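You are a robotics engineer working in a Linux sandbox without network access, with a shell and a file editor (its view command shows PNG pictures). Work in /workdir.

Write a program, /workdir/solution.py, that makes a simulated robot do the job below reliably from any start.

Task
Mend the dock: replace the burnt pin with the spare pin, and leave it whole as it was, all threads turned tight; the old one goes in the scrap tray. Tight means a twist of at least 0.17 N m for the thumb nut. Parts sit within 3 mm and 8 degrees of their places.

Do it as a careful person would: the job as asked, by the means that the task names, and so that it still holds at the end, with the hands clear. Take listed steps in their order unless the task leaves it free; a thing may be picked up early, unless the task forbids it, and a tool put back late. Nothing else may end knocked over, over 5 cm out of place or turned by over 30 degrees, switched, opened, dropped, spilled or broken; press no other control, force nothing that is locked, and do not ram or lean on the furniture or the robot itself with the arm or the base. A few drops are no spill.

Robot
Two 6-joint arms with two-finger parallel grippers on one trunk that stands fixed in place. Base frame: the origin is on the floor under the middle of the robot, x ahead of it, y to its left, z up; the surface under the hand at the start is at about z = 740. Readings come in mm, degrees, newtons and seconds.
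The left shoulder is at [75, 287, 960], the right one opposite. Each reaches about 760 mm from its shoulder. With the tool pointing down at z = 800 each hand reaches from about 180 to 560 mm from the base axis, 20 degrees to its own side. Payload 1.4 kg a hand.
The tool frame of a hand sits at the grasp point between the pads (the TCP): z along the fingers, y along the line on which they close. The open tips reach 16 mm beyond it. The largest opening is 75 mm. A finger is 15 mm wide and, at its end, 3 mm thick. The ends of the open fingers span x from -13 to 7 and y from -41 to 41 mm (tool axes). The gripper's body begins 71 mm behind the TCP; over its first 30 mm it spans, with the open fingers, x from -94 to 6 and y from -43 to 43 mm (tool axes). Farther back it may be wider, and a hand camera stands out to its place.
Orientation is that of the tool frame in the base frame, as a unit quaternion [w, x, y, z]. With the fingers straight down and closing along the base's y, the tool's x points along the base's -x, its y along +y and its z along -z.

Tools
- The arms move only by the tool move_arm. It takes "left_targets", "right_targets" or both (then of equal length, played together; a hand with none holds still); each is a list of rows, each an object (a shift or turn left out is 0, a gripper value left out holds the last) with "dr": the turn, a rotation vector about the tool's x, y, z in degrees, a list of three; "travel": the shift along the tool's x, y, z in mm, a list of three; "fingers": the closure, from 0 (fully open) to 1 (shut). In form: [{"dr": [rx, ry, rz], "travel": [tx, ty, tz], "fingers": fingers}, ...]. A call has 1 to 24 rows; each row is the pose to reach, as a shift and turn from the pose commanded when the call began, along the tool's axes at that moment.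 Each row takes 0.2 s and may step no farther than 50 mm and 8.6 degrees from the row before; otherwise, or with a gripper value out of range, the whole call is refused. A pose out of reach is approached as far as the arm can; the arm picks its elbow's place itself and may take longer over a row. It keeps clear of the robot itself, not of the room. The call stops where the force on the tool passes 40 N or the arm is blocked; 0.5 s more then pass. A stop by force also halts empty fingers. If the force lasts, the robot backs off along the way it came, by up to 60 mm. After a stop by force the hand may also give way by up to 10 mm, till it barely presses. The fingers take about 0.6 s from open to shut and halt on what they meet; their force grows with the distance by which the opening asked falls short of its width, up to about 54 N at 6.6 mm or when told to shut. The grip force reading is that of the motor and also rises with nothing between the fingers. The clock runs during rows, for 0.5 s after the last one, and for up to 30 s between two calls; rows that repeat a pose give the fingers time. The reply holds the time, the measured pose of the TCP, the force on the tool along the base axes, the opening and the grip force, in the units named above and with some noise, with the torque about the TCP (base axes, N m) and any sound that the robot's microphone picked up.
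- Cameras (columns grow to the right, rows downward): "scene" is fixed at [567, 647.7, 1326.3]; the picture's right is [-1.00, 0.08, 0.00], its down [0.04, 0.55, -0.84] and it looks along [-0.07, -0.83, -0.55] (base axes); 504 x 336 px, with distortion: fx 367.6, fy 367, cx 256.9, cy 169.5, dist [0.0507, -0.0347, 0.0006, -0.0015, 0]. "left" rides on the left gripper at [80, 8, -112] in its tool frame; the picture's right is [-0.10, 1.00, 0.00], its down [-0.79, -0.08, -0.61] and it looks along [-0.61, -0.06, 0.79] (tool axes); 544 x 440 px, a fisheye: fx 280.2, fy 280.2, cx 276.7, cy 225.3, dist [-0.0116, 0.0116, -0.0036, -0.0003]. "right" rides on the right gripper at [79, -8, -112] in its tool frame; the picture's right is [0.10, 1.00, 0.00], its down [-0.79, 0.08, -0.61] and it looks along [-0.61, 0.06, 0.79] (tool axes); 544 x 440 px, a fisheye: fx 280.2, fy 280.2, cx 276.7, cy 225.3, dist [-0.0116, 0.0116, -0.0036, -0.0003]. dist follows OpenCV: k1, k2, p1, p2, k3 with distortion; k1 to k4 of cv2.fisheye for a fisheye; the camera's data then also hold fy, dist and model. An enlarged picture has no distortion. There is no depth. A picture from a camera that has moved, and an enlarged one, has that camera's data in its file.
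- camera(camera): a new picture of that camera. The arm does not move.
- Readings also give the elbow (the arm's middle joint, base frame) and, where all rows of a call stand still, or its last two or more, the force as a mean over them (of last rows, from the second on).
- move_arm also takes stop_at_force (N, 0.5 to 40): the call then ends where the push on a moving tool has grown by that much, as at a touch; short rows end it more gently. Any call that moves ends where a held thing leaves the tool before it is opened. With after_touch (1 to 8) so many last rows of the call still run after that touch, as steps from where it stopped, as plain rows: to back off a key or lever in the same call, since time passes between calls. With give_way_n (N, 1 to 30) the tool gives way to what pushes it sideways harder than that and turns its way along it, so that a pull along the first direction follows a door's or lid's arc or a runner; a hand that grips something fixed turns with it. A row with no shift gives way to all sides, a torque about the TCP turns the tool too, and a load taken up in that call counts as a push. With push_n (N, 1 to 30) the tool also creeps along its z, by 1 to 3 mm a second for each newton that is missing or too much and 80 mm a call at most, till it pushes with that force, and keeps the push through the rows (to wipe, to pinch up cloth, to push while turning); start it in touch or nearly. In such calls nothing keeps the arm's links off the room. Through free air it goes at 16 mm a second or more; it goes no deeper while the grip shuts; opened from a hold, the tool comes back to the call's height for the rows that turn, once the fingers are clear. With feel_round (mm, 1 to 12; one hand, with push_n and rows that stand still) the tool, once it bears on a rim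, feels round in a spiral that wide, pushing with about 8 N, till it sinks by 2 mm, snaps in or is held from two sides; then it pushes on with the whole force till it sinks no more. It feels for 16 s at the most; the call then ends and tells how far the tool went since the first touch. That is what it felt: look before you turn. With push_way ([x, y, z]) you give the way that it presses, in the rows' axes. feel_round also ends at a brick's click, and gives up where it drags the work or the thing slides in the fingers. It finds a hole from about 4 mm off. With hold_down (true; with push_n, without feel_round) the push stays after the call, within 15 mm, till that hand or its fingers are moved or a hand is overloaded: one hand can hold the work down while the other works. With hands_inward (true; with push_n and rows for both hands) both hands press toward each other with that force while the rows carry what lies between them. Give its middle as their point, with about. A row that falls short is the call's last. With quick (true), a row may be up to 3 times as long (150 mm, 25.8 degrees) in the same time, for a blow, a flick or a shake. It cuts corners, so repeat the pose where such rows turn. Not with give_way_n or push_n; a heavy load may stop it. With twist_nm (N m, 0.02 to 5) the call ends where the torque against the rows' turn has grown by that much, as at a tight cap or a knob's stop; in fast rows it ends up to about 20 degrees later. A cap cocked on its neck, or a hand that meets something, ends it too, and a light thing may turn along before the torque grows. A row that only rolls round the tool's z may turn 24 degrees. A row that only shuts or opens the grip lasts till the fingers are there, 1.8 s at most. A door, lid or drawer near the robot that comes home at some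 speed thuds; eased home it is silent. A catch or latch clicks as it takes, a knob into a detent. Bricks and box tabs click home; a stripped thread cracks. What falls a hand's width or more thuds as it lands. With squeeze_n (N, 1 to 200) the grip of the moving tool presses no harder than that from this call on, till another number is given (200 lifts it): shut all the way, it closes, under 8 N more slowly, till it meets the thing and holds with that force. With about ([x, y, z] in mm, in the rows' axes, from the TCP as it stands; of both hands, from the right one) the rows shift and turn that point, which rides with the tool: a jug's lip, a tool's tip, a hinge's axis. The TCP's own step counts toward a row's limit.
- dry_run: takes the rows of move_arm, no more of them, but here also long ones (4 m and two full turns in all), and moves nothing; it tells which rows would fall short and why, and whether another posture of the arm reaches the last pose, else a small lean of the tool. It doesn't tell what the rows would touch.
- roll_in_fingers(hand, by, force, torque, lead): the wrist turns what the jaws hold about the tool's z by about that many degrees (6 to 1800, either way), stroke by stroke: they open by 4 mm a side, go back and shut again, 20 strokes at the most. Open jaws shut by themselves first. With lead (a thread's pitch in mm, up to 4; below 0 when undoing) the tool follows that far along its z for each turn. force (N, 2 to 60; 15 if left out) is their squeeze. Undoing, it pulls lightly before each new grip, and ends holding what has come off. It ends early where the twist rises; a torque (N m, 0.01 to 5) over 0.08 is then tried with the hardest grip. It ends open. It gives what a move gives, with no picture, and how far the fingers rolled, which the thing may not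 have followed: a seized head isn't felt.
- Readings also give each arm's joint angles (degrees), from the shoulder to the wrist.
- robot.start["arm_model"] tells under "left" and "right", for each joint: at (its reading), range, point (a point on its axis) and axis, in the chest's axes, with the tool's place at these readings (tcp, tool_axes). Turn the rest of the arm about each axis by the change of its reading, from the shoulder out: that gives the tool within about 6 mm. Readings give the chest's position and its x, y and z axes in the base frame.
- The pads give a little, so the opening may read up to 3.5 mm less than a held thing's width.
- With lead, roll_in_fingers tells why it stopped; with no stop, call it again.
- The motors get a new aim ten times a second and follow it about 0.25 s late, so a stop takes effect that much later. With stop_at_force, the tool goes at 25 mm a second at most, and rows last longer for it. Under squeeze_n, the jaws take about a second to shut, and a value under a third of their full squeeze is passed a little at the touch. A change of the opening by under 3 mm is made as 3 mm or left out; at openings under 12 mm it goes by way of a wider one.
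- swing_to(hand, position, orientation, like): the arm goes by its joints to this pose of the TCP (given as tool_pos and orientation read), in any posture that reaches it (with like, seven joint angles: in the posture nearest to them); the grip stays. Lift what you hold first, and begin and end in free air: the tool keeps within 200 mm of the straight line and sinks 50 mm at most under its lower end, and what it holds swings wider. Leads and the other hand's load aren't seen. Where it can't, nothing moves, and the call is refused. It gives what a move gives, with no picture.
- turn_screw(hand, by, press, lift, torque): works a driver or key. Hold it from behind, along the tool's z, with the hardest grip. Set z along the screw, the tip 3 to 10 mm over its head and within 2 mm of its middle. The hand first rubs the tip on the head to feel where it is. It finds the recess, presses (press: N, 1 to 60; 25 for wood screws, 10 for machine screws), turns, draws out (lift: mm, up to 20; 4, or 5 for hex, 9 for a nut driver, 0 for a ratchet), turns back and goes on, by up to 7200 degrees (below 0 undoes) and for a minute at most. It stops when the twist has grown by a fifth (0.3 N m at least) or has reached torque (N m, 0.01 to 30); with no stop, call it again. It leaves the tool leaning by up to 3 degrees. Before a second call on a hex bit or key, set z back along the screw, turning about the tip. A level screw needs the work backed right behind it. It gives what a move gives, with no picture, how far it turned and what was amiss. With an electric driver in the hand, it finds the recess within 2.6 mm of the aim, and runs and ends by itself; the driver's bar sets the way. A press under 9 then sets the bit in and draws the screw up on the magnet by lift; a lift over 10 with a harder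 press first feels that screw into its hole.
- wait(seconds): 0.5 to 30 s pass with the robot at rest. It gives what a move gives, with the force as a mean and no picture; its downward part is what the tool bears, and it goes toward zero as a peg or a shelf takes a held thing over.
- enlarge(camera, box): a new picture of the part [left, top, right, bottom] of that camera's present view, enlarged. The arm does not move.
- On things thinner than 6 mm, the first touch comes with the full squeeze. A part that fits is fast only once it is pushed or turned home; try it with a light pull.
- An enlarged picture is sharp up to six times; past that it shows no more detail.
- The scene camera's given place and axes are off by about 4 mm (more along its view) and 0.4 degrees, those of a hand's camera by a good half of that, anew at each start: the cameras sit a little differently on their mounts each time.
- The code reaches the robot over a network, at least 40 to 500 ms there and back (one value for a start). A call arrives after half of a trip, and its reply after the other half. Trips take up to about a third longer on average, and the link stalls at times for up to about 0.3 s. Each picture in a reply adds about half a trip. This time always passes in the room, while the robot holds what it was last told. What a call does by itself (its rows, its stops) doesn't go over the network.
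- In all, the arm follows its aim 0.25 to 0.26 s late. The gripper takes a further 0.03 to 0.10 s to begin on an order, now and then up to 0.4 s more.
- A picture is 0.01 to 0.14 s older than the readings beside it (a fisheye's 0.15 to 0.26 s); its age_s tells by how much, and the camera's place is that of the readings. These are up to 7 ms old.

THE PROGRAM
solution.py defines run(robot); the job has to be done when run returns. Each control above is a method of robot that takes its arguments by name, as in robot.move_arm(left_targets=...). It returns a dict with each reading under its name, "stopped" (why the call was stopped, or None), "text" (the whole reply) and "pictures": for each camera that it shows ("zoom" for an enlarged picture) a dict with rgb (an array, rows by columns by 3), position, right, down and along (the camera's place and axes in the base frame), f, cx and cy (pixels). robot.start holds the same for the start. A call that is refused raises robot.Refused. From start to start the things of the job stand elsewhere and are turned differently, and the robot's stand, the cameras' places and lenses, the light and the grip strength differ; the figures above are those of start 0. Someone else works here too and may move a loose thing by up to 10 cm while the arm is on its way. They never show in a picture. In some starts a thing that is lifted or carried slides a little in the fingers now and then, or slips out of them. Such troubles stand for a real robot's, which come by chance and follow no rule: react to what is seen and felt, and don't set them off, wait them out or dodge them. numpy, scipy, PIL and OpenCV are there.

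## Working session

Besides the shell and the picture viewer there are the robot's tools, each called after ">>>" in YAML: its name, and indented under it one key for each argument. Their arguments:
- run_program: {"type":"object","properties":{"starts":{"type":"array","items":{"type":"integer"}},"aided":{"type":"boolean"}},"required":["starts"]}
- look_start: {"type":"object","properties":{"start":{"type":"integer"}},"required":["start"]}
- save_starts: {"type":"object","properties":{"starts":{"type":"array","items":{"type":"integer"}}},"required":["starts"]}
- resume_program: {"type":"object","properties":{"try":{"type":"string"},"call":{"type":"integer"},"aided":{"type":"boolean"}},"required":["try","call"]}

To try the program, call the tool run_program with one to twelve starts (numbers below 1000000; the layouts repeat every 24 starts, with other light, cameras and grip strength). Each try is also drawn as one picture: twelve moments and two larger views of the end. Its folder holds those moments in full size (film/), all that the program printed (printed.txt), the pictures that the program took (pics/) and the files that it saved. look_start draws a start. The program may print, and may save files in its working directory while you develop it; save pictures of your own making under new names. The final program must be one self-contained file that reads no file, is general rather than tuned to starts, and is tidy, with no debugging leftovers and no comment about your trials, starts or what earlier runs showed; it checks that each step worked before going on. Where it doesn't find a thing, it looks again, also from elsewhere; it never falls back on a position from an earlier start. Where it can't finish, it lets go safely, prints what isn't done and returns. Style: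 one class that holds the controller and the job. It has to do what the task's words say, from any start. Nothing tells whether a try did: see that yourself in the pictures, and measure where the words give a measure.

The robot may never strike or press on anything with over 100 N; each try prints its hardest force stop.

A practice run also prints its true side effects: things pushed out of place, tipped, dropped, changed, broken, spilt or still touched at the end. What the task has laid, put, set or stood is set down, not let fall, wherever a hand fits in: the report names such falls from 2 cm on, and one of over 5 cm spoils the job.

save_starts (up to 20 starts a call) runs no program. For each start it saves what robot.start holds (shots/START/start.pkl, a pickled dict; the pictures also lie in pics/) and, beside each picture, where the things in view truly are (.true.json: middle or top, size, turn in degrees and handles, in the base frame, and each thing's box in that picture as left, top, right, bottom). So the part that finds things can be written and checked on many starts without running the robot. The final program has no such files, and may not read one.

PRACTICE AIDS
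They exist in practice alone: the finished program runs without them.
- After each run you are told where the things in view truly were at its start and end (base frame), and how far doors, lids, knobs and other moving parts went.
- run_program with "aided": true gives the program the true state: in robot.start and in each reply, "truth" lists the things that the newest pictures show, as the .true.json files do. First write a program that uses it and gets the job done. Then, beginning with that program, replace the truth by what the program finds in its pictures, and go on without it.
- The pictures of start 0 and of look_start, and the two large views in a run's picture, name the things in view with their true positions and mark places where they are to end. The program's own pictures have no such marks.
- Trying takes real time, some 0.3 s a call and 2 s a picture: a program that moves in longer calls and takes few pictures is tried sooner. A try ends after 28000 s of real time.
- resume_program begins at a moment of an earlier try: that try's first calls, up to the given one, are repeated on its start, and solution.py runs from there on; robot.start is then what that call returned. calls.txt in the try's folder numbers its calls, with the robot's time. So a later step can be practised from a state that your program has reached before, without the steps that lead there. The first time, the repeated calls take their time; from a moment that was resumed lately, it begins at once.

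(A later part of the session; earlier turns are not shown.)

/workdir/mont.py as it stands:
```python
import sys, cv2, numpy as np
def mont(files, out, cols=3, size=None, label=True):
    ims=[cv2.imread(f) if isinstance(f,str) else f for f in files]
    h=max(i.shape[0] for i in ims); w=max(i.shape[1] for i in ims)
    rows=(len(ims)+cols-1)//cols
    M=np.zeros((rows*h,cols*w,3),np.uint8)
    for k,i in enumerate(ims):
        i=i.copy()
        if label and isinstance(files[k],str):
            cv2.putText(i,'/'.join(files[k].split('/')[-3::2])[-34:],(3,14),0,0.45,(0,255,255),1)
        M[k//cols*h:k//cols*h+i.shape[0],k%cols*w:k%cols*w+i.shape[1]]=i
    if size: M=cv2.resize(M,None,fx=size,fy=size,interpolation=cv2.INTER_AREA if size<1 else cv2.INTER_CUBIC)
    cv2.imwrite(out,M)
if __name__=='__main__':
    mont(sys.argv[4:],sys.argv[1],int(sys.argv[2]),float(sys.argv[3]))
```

```bash
cd /workdir; cat dev/dbg.py; cat dev/mk.py; cat dev/nv.py; ls runs; ls dev
```

```text
# ================================================================ development wrapper
import pickle, time, traceback, base64, zlib
np.set_printoptions(precision=1, suppress=True, linewidth=220)
RESUME = None
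LOG = []


class Counting:
    def __init__(s, robot, n=0):
        s.robot, s.n, s.start, s.Refused, s.truth = robot, n, robot.start, robot.Refused, {}
        s.note(robot.start)

    def note(s, r):
        for t in r.get('truth') or []:
            s.truth.setdefault(t['name'], [])
            s.truth[t['name']] = [u for u in r['truth'] if u['name'] == t['name']]

    def __getattr__(s, name):
        def call(**k):
            s.n += 1
            r = getattr(s.robot, name)(**k)
            s.note(r)
            if name == 'move_arm' and (r['stopped'] or 'out of reach' in r['text'] or 'ound' in r['text'] or 'hear' in r['text']):
                print('   !!', r['stopped'], '|', ' '.join(l for l in r['text'].split('\n') if not l.startswith(('left_', 'right_', 'chest', 'clock')))[:300])
            return r
        return call


_match = globals().get('_match', match)
def match(pictures, shape, guess, covariance, others, riders=()):
    f = _match(pictures, shape, guess, covariance, others, riders)
    LOG.append((shape, f, guess))
    return f


def fs(f):
    return '%.2f/%d' % (f.share, f.count)


class Debug(DockMender):
    verbose = 1
    attempts = {}
    def say(s, *a):
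        print('%4d %5.0f %4.0f %s' % (s.robot.n, s.reading['clock'], time.time() - s.t0, s.arm.name[0]), *a)

    def rel(s, p):
        return twist_of(inv(s.dock) @ p) if s.dock is not None else twist_of(p)

    def hl(s, t):
        return 'p%s h%.0f l%.0f' % (s.rel(t)[:3], bearing(t[:3, 1]) - 90, np.degrees(np.arcsin(np.cross(t[:3, 1], UP) @ t[:3, 2])))

    def force(s):
        return 'F%s T%s w%.1f' % (np.array(s.reading[s.arm.name + '_wrist_force']), s.reading[s.arm.name + '_ft_torque'], s.width())

    def state(s):
        return dict(arms=[dict(vars(a)) for a in s.arms], arm=s.arms.index(s.arm) if False else [a is s.arm for a in s.arms].index(True), dock=s.dock, hold=s.hold,
                    held=[t is s.held for t in s.things], things=[{k: v for k, v in vars(t).items() if k not in ('shape', 'grasps', 'tilts', 'seat', 'entry', 'colour', 'name')} for t in s.things],
                    grasp=int(bool(s.held) and s.grasp is not s.held.grasps[0]), clear=np.packbits(s.clear), n=s.robot.n, step=s.step, surveyed=s.surveyed)

    def restore(s, d):
        for a, v in zip(s.arms, d['arms']): vars(a).update(v)
        for t, v, h in zip(s.things, d['things'], d['held']):
            vars(t).update({k: x for k, x in v.items() if k not in ('colour', 'name')})
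            if h: s.held, s.grasp = t, t.grasps[d.get('grasp', 0)]
        s.arm, s.dock, s.hold, s.step = s.arms[d['arm']], d['dock'], d['hold'], d['step']
        s.surveyed = d.get('surveyed', True)
        s.clear = np.unpackbits(d['clear'])[:s.clear.size].reshape(s.clear.shape) > 0

    def snap(s, *a):
        super().snap(*a)
        s.shots.append(dict(s.state(), reading={k: v for k, v in s.reading.items() if k not in ('pictures', 'truth')}))

    def travel(s, goal, width=None):
        s.say('travel', s.hl(goal), 'q', joints_for(s.arm, goal)[0].round().astype(int))
        super().travel(goal, width)

    def take_bearings(s, wary):
        before = s.tool(); r = super().take_bearings(wary); f = LOG[-1][1]
        d = offset(s.tool(), before)
        if s.verbose > 1 or not r or size(d[:3]) > 2.5 or f.share < .7:
            s.say('  dock', len(s.pictures), fs(f), 'ok' if r else 'REFUSED', d, '' if r else twist_of(inv(LOG[-1][2]) @ f.pose))
        return r

    def measure_load(s):
        before = s.hold; n = len(LOG); super().measure_load()
        s.say('  load', [fs(f) for _, f, _ in LOG[n:]], offset(s.hold, before), 'at', s.rel(s.tool() @ s.hold))

    def measure(s, thing, guess, *a, **k):
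        r = super().measure(thing, guess, *a, **k)
        s.say('  measure', thing.name, fs(LOG[-1][1]), '%s by %s' % (s.rel(r.pose), offset(r.pose, guess)[:3]))
        return r

    def ranked(s, thing, *a):
        r = super().ranked(thing, *a)
        s.say('  ranked', thing.name, len(a[0]), [(round(float(c), 2), s.rel(p).round().astype(int).tolist()) for c, p in r[:2]])
        return r

    def feel(s):
        z = s.tool()[2, 3]; super().feel(); s.say('  feel %.1f' % (s.tool()[2, 3] - z), s.reading['stopped'], s.force())

    def calibrate(s):
        n = len(LOG); r = super().calibrate()
        s.say('calibrate', r, [fs(f) for _, f, _ in LOG[n:]], 'mount', twist_of(s.arm.mount), 'state', s.arm.state[:9], 'dock', None if s.dock is None else twist_of(s.dock))
        return r

    def way_round(s, p):
        r = super().way_round(p); s.say('  way', r); return r

    def plan(s, thing, places):
        t = time.time(); m = super().plan(thing, places)
        s.say('plan', thing.name, m.arm.name, 'final' if m.final else 'DETOUR', 'cost %.1f w%d' % (m.cost, m.grasp.width), '' if s.held else 'from ' + s.hl(thing.pose @ m.grip), 'to', s.hl(m.goal @ m.grip), 'tilt %.0f' % tilt_of(m.goal), '%.1fs' % (time.time() - t))
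        return m

    def steer(s, goal, *a):
        m = super().steer(goal, *a); s.trace.append(m)
        if s.verbose > 1: s.say('    steer', s.rel(goal)[:3], 'miss', m, 'lead', s.arm.lead, s.force())
        return m

    def lower(s, goal, *a):
        s.trace = []; r = super().lower(goal, *a)
        s.say('  lower', 'ok' if r else 'BLOCKED', len(s.trace), 'z', np.array([m[2] for m in s.trace]), 'miss', s.trace[-1], 'lead', s.arm.lead[:3], s.force())
        return r

    def press(s, goal, *a):
        s.trace = []; r = super().press(goal, *a)
        s.say('  press -> %.1f' % r, 'z', np.array([m[2] for m in s.trace]), 'miss', s.trace[-1], s.force())
        return r

    def wring(s, *a):
        s.say('  wring from', s.hl(s.tool()), s.force()); r = super().wring(*a); s.say('  wring', r, s.hl(s.tool()), s.force()); return r

    def lose(s, thing, where):
        s.say('  LOSE', thing.name, s.rel(where), s.force()); super().lose(thing, where)

    def rise(s, h):
        z = s.tool()[2, 3]; r = super().rise(h)
        if s.held or not r: s.say('  rise %.0f -> %.0f' % (h, s.tool()[2, 3] - z), r, s.force())
        return r

    def strokes_for(s, nut):
        r = super().strokes_for(nut); s.say('strokes', r[0].name, r[1], r[2][[0, -1]]); return r

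    def follow(s, path, width=None, first=False, **k):
        r = super().follow(path, width, first, **k)
        if first and s.verbose > 1: s.say('    stroke', len(path), s.hl(s.tool()), s.force())
        return r

    def insert(s, thing, goal):
        r = super().insert(thing, goal); s.say('  insert', r, s.rel(s.tool() @ s.hold)); return r

    def fingers(s, width, *a):
        if s.verbose > 1 and width: s.say('    before opening', s.hl(s.tool()), s.force())
        super().fingers(width, *a)
        if s.verbose > 1 and not width: s.say('    shut', s.hl(s.tool()), s.force())

    def steps(s):
        for name, f, *a in super().steps():
            def g(*a, name=name, f=f):
                pickle.dump(s.state(), open('state_%02d.pkl' % s.robot.n, 'wb'))
                s.say('=====', name)
                s.step = name
                try:
                    return f(*a)
                finally:
                    pickle.dump(s.shots, open('looks.pkl', 'wb'))
            if str(s.last_step) in name: return
            yield name, g, *a


def debug(robot, verbose=1, last_step=99):
    saved = pickle.loads(zlib.decompress(base64.b64decode(RESUME))) if RESUME else None
    proxy = Counting(robot, saved['n'] if saved else 0)
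    if saved: proxy.start = saved['start']
    m = Debug(proxy); m.t0, m.shots, m.step, m.trace, m.verbose, m.last_step = time.time(), [], 0, [], verbose, last_step
    if saved:
        m.restore(saved); m.reading = proxy.wait(seconds=0.5)
    else:
        pickle.dump({k: ({c: {a: b for a, b in p.items() if a != 'rgb'} for c, p in v.items()} if k == 'pictures' else v) for k, v in robot.start.items()}, open('start.pkl', 'wb'))
    return m


def run(robot):
    m = debug(robot, VERBOSE, LAST)
    m.work()
    m.say('END')
"""mk.py plain | mk.py debug [verbose] [last step] [run folder, step] [extra.py]"""
import sys,pickle,base64,zlib,ast,os
a=sys.argv[1:]
s=''.join(open(f'/workdir/src/{f}.py').read() for f in ('a_geo','b_arm','c_things','d_job'))
if a[0]=='debug':
    d=open('/workdir/dev/dbg.py').read()+f'\nVERBOSE, LAST = {a[1] if a[1:] else 1}, {repr(a[2]) if a[2:] else 99}\n'
    if a[3:] and a[3]!='-':
        st=pickle.load(open(f'/workdir/runs/{a[3]}/state_{int(a[4]):02d}.pkl','rb'))
        f=f'/workdir/runs/{a[3]}/start.pkl'
        if not os.path.exists(f): f=sorted(x for x in (f'/workdir/runs/{r}/start.pkl' for r in os.listdir('/workdir/runs') if r.split('_')[1]==a[3].split('_')[1]) if os.path.exists(x))[-1]
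        st['start']=pickle.load(open(f,'rb'))
        d=d.replace('RESUME = None','RESUME = '+repr(base64.b64encode(zlib.compress(pickle.dumps(st)))))
        print('resume at call',st['n'])
    s+=d
    if a[5:]: s+=open('/workdir/dev/'+a[5]).read()
ast.parse(s); open(os.environ.get('OUT','/workdir/solution.py'),'w').write(s); print(len(s.split('\n')),'lines')
import pickle,sys,json,glob,time
for f in ('a_geo','b_arm','c_things'): exec(open(f'/workdir/src/{f}.py').read())
np.set_printoptions(precision=2,suppress=True,linewidth=170)
sys.path.insert(0,'/workdir')
from mont import mont
def looks(path):
    out=[]
    for s in pickle.load(open(path,'rb')):
        if s.get('cam')=='scene': continue
        if 'box' in s: out[-1].append(picture_of(s,out[-1][0]))
        else: out.append([picture_of(s)])
        out[-1][-1].data=s
    return out
def read_pose(r,h):
    w,x,y,z=r[h+'_orientation']; return pose(Rotation.from_quat([x,y,z,w]).as_matrix(),r[h+'_tool_pos'])
def bgr(p,k=1,gain=.8): return cv2.resize(np.clip(255*(p.rgb[...,::-1]/255)**gain,0,255).astype(np.uint8),None,fx=k,fy=k,interpolation=cv2.INTER_CUBIC)
def classes(p):
    pal=np.array([(60,140,60),(220,220,220),(220,220,220),(0,140,255),(70,40,40),(0,0,220),(0,230,230),(255,0,0)],float)
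    w=p.colours**2; return np.clip(np.einsum('chw,ck->hwk',w,pal)/(w.sum(0)+.1)[...,None],0,255).astype(np.uint8)
def drawfit(p,bodies,others=(),k=1):
    im=bgr(p,k)
    for i,b in enumerate(bodies):
        e=edges_of(p,*b,[*bodies[:i],*bodies[i+1:],*others])
        if not len(e.points): continue
        o,s,_=edge_offsets(e,b[1],3); at=project(p,apply(b[1],e.points))
        for a,oo,ss in zip(at,o,s):
            cv2.circle(im,tuple(np.rint((a+.5)*k-.5).astype(int)),1,(0,255,0) if ss>.3 and abs(oo)<1.3 else (0,255,255) if ss>.3 else (255,0,255),-1)
    return im
def load_run(name):
    """(mender, looks): each look is restored by at(i)"""
    g={}; src=''.join(open(f'/workdir/src/{f}.py').read() for f in ('d_job',))+open('/workdir/dev/dbg.py').read()
    exec(src,globals()); np.set_printoptions(precision=2,suppress=True,linewidth=200)
    from PIL import Image
    d=f'/workdir/runs/{name}'; import os
    f=d+'/start.pkl'
    if not os.path.exists(f): f=sorted(glob.glob('/workdir/runs/*_'+name.split('_')[1]+'/start.pkl'))[-1]
    S=pickle.load(open(f,'rb')); m=Debug(Record(start=S,n=0)); m.t0=time.time(); m.step=0; m.shots=[]; L=pickle.load(open(d+'/looks.pkl','rb'))
    calls=[int(l.split()[0]) for l in open(d+'/calls.txt') if l.split()[-1] in ('camera','enlarge')]
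    fl=sorted((f for f in glob.glob(d+'/pics/*.png') if not os.path.basename(f).startswith('000')),key=lambda f:int(os.path.basename(f).split('_')[0]))
    files=dict(zip(calls[::-1],fl[::-1]))
    def pic(n,whole=None):
        fs=[files[n]] if n in files else []
        if not fs or ('zoom' in fs[0])!=(whole is not None): return None
        j=json.load(open(fs[0][:-3]+'json')); j['rgb']=np.array(Image.open(fs[0]).convert('RGB')); return picture_of(j,whole)
    def at(n):
        l=[l for l in L if l['n']<=n][-1]; m.held=None; m.restore(l); m.reading=l['reading']; m.pictures=[pic(l['n'])]
        while (p:=pic(l['n']+len(m.pictures),m.pictures[0])) is not None: m.pictures.append(p)
        return l
    return m,L,at
002_start0
003_start0
004_start0
005_start0
006_start0
007_start0
008_start0
009_start0
010_start0
011_start0
012_start0
013_start0
013_start8
014_start0
014_start8
015_start0
015_start8
016_start25
016_start27
016_start29
016_start31
017_start29
018_start0
019_start27
020_start26
020_start28
020_start30
020_start32
020_start33
020_start55
base.py
build.sh
dbg.py
dims.py
dv.py
e1.py
e2.py
e3.py
e4.py
e5.py
e6.py
e7.py
e8.py
e9.py
ed.py
geo.py
kin.py
ld.py
mk.py
mock.py
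n1.py
n2.py
n3.py
n4.py
n5.py
n6.py
nv.py
p1.py
p2.py
p3.py
p4.py
p5.py
parts.py
s1.py
s2.py
s3.py
s4.py
s5.py
s6.py
src_020
t1.py
t10.py
t11.py
t12.py
t13.py
t14.py
t15.py
t2.py
t3.py
t4.py
t5.py
t6.py
t7.py
t8.py
t9.py
x1.py
x2.py
x3.py
xc.py
```

```bash
cd /workdir/runs; for s in 26 28 30 55; do echo "#### $s"; awk '/=====/{p=($0 ~ /fit the bridge/)} p' 020_start$s/printed.txt | cut -c1-210 | grep -v "travel\|plan" | head -40; done
```

```text
#### 26
 257   505  812 r ===== fit the bridge
 261   513  823 r   measure bridge 0.99/304 [-188.8   22.7    0.7   -0.2    0.1    0.1] by [-0.2 -0.4  0.4]
 265   520  829 r   lower ok 4 z [-0.4  1.8 -0.3  1. ] miss [ 0.5  0.2  1.  -0.2  0.2 -0.1] lead [ 0.3 -0.1 -1.9] F[-0.4 -0.1  0.6] T[0.02, 0.04, -0.02] w68.3
 267   523  834 r   rise 22 -> 21 True F[ 0.1  0.5 -1.3] T[0.03, -0.01, -0.01] w47.6
 271   530  850 r   load ['0.96/123'] [ 0.5 -0.1 -0.2  0.1 -0.3  0.1] at [ -0.7   1.3 109.1  -0.3   0.2   0.1]
 275   536  858 r   lower ok 4 z [ 1.8  5.7 -0.9 -2.5] miss [-1.1 -0.4 -2.5 -0.2  0.3  0.1] lead [ 1.2 -0.3  2.3] F[ 1.2  0.9 -0.1] T[-0.03, 0.02, -0.02] w47.6
 279   537  868 r   load ['0.99/438'] [-0.   0.2 -0.3 -0.1 -0.1 -0.1] at [ 0.4  0.9 88.1  0.2 -0.1  0. ]
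 285   546  880 r   press -> 15.7 z [-3.1 -2.7 -2.2 -5.  -9.6] miss [-0.7 -0.2 -9.6 -0.3  0.2 -0.1] F[1.  0.4 3.3] T[-0.17, 0.05, -0.03] w47.6
   !! stopped in row 2 (right hand): it sank and bears again, or is held from two sides; the commanded pose is now the measured one | right joints allow a turn about the tool's z of: [190.0, -50.0] the right to
 286   556  894 r   feel -4.2 stopped in row 2 (right hand): it sank and bears again, or is held from two sides; the commanded pose is now the measured one F[ 0.5  0.6 -0.9] T[-0.01, -0.01, -0.03] w47.6
 289   559  902 r   press -> 5.0 z [ 0.8 -4.  -8.5] miss [-0.  -0.5 -8.5 -0.2 -0.   0.2] F[-2.  -0.5  3.2] T[-0.24, 0.0, -0.05] w47.6
   !! stopped in row 2 (right hand): it sank and bears again, or is held from two sides; the commanded pose is now the measured one | right joints allow a turn about the tool's z of: [190.0, -50.0] the right to
 290   562  907 r   feel -4.3 stopped in row 2 (right hand): it sank and bears again, or is held from two sides; the commanded pose is now the measured one F[ 1.5  0.1 -0.8] T[0.01, -0.01, 0.03] w47.6
 291   563  909 r   press -> 0.0 z [-4.] miss [ 0.3 -0.  -4.   0.3 -0.   0.1] F[-2.5 -0.8  0.3] T[-0.16, 0.01, -0.02] w47.6
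 291   563  909 r   insert True [-0.3 -0.1 54.  -0.3  0.  -0.1]
 296   569  919 r   measure bridge 0.99/303 [-0.1 -0.3 54.6 -0.3  0.  -0.1] by [ 0.1 -0.2  0.5]
#### 28
 262   555  904 r ===== fit the bridge
 266   563  916 r   measure bridge 0.99/302 [-195.5   36.3    0.6   -0.1    0.2    0.3] by [-0.1 -0.1  0.1]
 270   569  922 r   lower ok 4 z [ 2.3  0.5 -0.7 -0.3] miss [-0.1 -0.2 -0.3 -0.   0.1 -0.2] lead [-1.8 -0.5 -0.2] F[ 0.  -0.1 -0.1] T[-0.02, 0.04, 0.01] w68.2
 272   573  928 r   rise 22 -> 20 True F[ 0.1  0.2 -1.6] T[0.02, 0.01, 0.01] w47.6
 275   580  940 r   dock 1 0.87/61 ok [-0.7  3.6  1.   0.1  0.   0.1] 
 276   580  943 r   load ['0.98/231'] [-0.2 -0.2  0.3  0.1 -0.1  0. ] at [ -2.1   2.7 108.3  -0.   -0.4   0.1]
 280   586  950 r   lower ok 4 z [ 1.2  2.7 -0.8  0.2] miss [ 0.2  0.6  0.2 -0.1 -0.1  0. ] lead [1.1 0.9 2. ] F[-3.3 -0.7 -1. ] T[-0.03, 0.03, -0.03] w47.6
 284   587  961 r   load ['0.98/616'] [-0.1  0.2 -0.2 -0.2 -0.1 -0.1] at [-0.2 -0.1 85.9  0.1  0.2 -0.1]
 287   593  968 r   press -> 28.0 z [-3.8 -8.9] miss [-0.5 -0.1 -8.9 -0.1  0.3 -0. ] F[-0.3 -0.2  4.2] T[-0.09, 0.07, 0.02] w47.6
   !! stopped in row 2 (right hand): it sank and bears again, or is held from two sides; the commanded pose is now the measured one | right joints allow a turn about the tool's z of: [180.0, -50.0] the right to
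 288   602  984 r   feel -5.0 stopped in row 2 (right hand): it sank and bears again, or is held from two sides; the commanded pose is now the measured one F[ 0.2  0.3 -1.1] T[-0.06, -0.01, 0.02] w47.6
 290   604  987 r   press -> 22.7 z [-4.5 -9.7] miss [-0.4 -2.3 -9.7 -0.3  0.4  0.1] F[-0.6 -0.8  3.5] T[0.28, 0.02, 0.05] w47.6
   !! stopped in row 2 (right hand): the force on the tool changed by as much as was asked; the commanded pose now lies on the row's line, as far along as the tool got | right joints allow a turn about the tool
 292   622 1023 r   feel 0.7 stopped in row 2 (right hand): the force on the tool changed by as much as was asked; the commanded pose now lies on the row's line, as far along as the tool got F[ 1.3  0.9 -1.2] T
 296   628 1033 r   press -> 10.0 z [ 0.8 -2.3 -2.8 -6.6] miss [-0.6 -0.9 -6.6  0.1 -0.2 -0.5] F[0.6 1.3 0.7] T[-0.04, 0.03, -0.04] w47.6
   !! stopped in row 2 (right hand): it sank and bears again, or is held from two sides; the commanded pose is now the measured one | right joints allow a turn about the tool's z of: [180.0, -50.0] the right to
 297   632 1039 r   feel -9.0 stopped in row 2 (right hand): it sank and bears again, or is held from two sides; the commanded pose is now the measured one F[ 0.5  1.  -0.6] T[0.04, -0.01, 0.0] w47.6
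 299   634 1043 r   press -> 0.8 z [-5.  -4.8] miss [ 0.  -0.9 -4.8  1.1  0.2 -0.2] F[0.8 1.2 2. ] T[-0.15, 0.01, -0.05] w47.6
 299   634 1043 r   insert True [ 0.   0.6 54.7 -1.1 -0.3  0.2]
 304   640 1053 r   measure bridge 0.99/296 [-0.3 -0.1 54.6 -0.2  0.1 -0.1] by [-0.4 -0.7 -0.1]
#### 30
 248   518  821 r ===== fit the bridge
 251   526  830 r   dock 1 0.00/0 ok [0. 0. 0. 0. 0. 0.] 
 252   526  833 r   dock 2 0.00/0 ok [0. 0. 0. 0. 0. 0.] 
 252   526  833 r   measure bridge 0.99/300 [-83.1 241.3   3.8   0.5   0.2   0.2] by [-0.5  0.9 -0.7]
 256   533  838 r   lower ok 4 z [-0.7  2.1 -0.6  1.1] miss [-0.2 -0.5  1.1 -0.1  0.2 -0.1] lead [-1.2  0.8 -3.1] F[0.3 0.  2. ] T[-0.03, 0.13, 0.0] w68.2
 258   537  844 r   rise 22 -> 16 True F[ 0.1  0.8 -2.4] T[-0.05, 0.03, 0.0] w47.6
 261   542  858 r   dock 1 0.91/58 ok [-0.5  2.4 -0.4  0.1 -0.   0.1] 
 262   542  861 r   load ['0.99/238'] [ 0.3 -0.2  0.   0.2 -0.1  0.1] at [ -4.9   0.8 101.5  -0.4   1.2  -0.2]
 266   549  870 r   lower ok 4 z [ 4.  -0.2  1.2 -1.3] miss [-0.7 -0.1 -1.3 -0.   0.  -0.1] lead [ 1.7 -0.   0.8] F[ 1.3  0.8 -1.2] T[0.0, 0.03, 0.02] w47.6
 270   551  882 r   load ['0.99/652'] [-0.1  0.2 -0.2 -0.2 -0.1 -0.1] at [ 1.3  0.6 87.6  0.   0.2  0.3]
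 275   560  896 r   lower ok 5 z [ 7.5 -0.   0.3  3.  -0.8] miss [ 0.8 -0.2 -0.8 -0.1  0.2  0.2] lead [3.1 0.4 1.9] F[-0.8  0.4 -0.8] T[0.02, -0.02, 0.0] w47.6
 279   561  906 r   load ['0.99/646'] [-0.   0.  -0.1 -0.  -0.  -0. ] at [-0.3  0.2 87.1  0.2 -0.3 -0.3]
 282   567  912 r   press -> 28.0 z [-3.2 -7.8] miss [-1.4  0.3 -7.8 -0.   0.4  0.1] F[-0.1  0.1  1.7] T[-0.22, 0.02, -0.05] w47.6
   !! stopped in row 2 (right hand): it sank and bears again, or is held from two sides; the commanded pose is now the measured one | right joints allow a turn about the tool's z of: [200.0, -40.0] the right to
 283   577  931 r   feel -4.9 stopped in row 2 (right hand): it sank and bears again, or is held from two sides; the commanded pose is now the measured one F[2.4 0.3 1. ] T[0.16, 0.03, -0.01] w47.6
 285   579  934 r   press -> 21.9 z [-4.9 -8.8] miss [-1.5 -1.  -8.8 -1.1  0.1  0.4] F[-0.9 -1.1  4.3] T[0.3, 0.05, -0.06] w47.6
   !! stopped in row 2 (right hand): it sank and bears again, or is held from two sides; the commanded pose is now the measured one | right joints allow a turn about the tool's z of: [200.0, -40.0] the right to
 286   590  956 r   feel -20.9 stopped in row 2 (right hand): it sank and bears again, or is held from two sides; the commanded pose is now the measured one F[ 1.   0.2 -0.7] T[-0.01, 0.03, -0.05] w47.6
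 287   592  959 r   press -> 2.6 z [-6.6] miss [-0.7  0.1 -6.6  1.1  0.5  0.3] F[0.7 0.  1.5] T[-0.19, 0.06, -0.12] w47.6
   !! stopped in row 2 (right hand): the force on the tool changed by as much as was asked; the commanded pose now lies on the row's line, as far along as the tool got | right joints allow a turn about the tool
 289   610  992 r   feel -1.9 stopped in row 2 (right hand): the force on the tool changed by as much as was asked; the commanded pose now lies on the row's line, as far along as the tool got F[ 1.3  0.  -1. ] 
 290   611  995 r   press -> 0.6 z [-4.6] miss [-0.8  0.6 -4.6  0.1  0.1  0.2] F[1.2 0.7 2.8] T[-0.26, 0.08, -0.04] w47.6
 290   611  995 r   insert True [ 0.9 -0.5 54.6 -0.1 -0.1 -0.2]
 295   618 1007 r   measure bridge 0.99/294 [ 0.3 -0.1 54.3 -0.2  0.   0. ] by [-0.6  0.5 -0.3]
#### 55
 260   500  812 r ===== fit the bridge
 263   507  820 r   dock 1 0.00/0 ok [0. 0. 0. 0. 0. 0.] 
 264   507  824 r   dock 2 0.00/0 ok [0. 0. 0. 0. 0. 0.] 
 264   507  824 r   measure bridge 0.97/294 [ -81.1 -240.     0.6    0.4   -0.1    0.1] by [-1.4 -1.5 -0.5]
 268   514  830 r   lower ok 4 z [ 2.8  0.6 -0.3 -0.3] miss [-0.7  0.8 -0.3  0.1 -0.1  0.2] lead [-1.9 -0.5 -0.8] F[-0.9  0.8  0. ] T[0.03, 0.01, 0.03] w68.3
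 270   517  836 r   rise 22 -> 19 True F[ 1.1  0.9 -1.6] T[0.03, -0.02, 0.02] w47.6
 274   523  851 r   load ['0.98/222'] [ 1.4 -0.2 -0.6  0.1 -0.6 -0. ] at [ -0.7  -0.4 106.2  -0.6   0.2   0.4]
 278   529  858 r   lower ok 4 z [ 2.7 -0.3 -0.7 -0.9] miss [ 0.5  0.6 -0.9  0.2 -0.1  0. ] lead [1.1 0.2 1.3] F[ 0.7 -0.5 -0.6] T[0.01, -0.01, 0.0] w47.6
 282   531  869 r   load ['0.99/619'] [-0.1  0.2 -0.2 -0.2 -0.2 -0.1] at [-0.3 -1.  86.9 -0.5 -0.1  0.3]
 287   539  879 r   press -> 15.7 z [-0.9  0.2 -1.6 -6.4] miss [-0.6  0.2 -6.4 -0.2  0.1  0.1] F[-1.4 -0.1  2.7] T[-0.06, 0.04, 0.02] w47.6
   !! stopped in row 2 (right hand): it sank and bears again, or is held from two sides; the commanded pose is now the measured one | right joints allow a turn about the tool's z of: [20.0, -220.0] the right to
 288   551  898 r   feel -4.8 stopped in row 2 (right hand): it sank and bears again, or is held from two sides; the commanded pose is now the measured one F[ 1.5 -1.5 -1. ] T[0.01, -0.03, -0.04] w47.6
 291   555  905 r   press -> 1.7 z [ 0.2 -4.1 -5.7] miss [-0.8 -0.  -5.7 -0.3  0.1 -0. ] F[0.3 0.  0.5] T[0.21, -0.04, 0.0] w47.6
 291   555  905 r   insert True [ 0.8  0.1 55.7  0.3 -0.1  0. ]
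 296   560  915 r   measure bridge 0.96/287 [ 0.5  0.1 54.7  0.2 -0.  -0. ] by [-0.4 -0.  -1. ]
```

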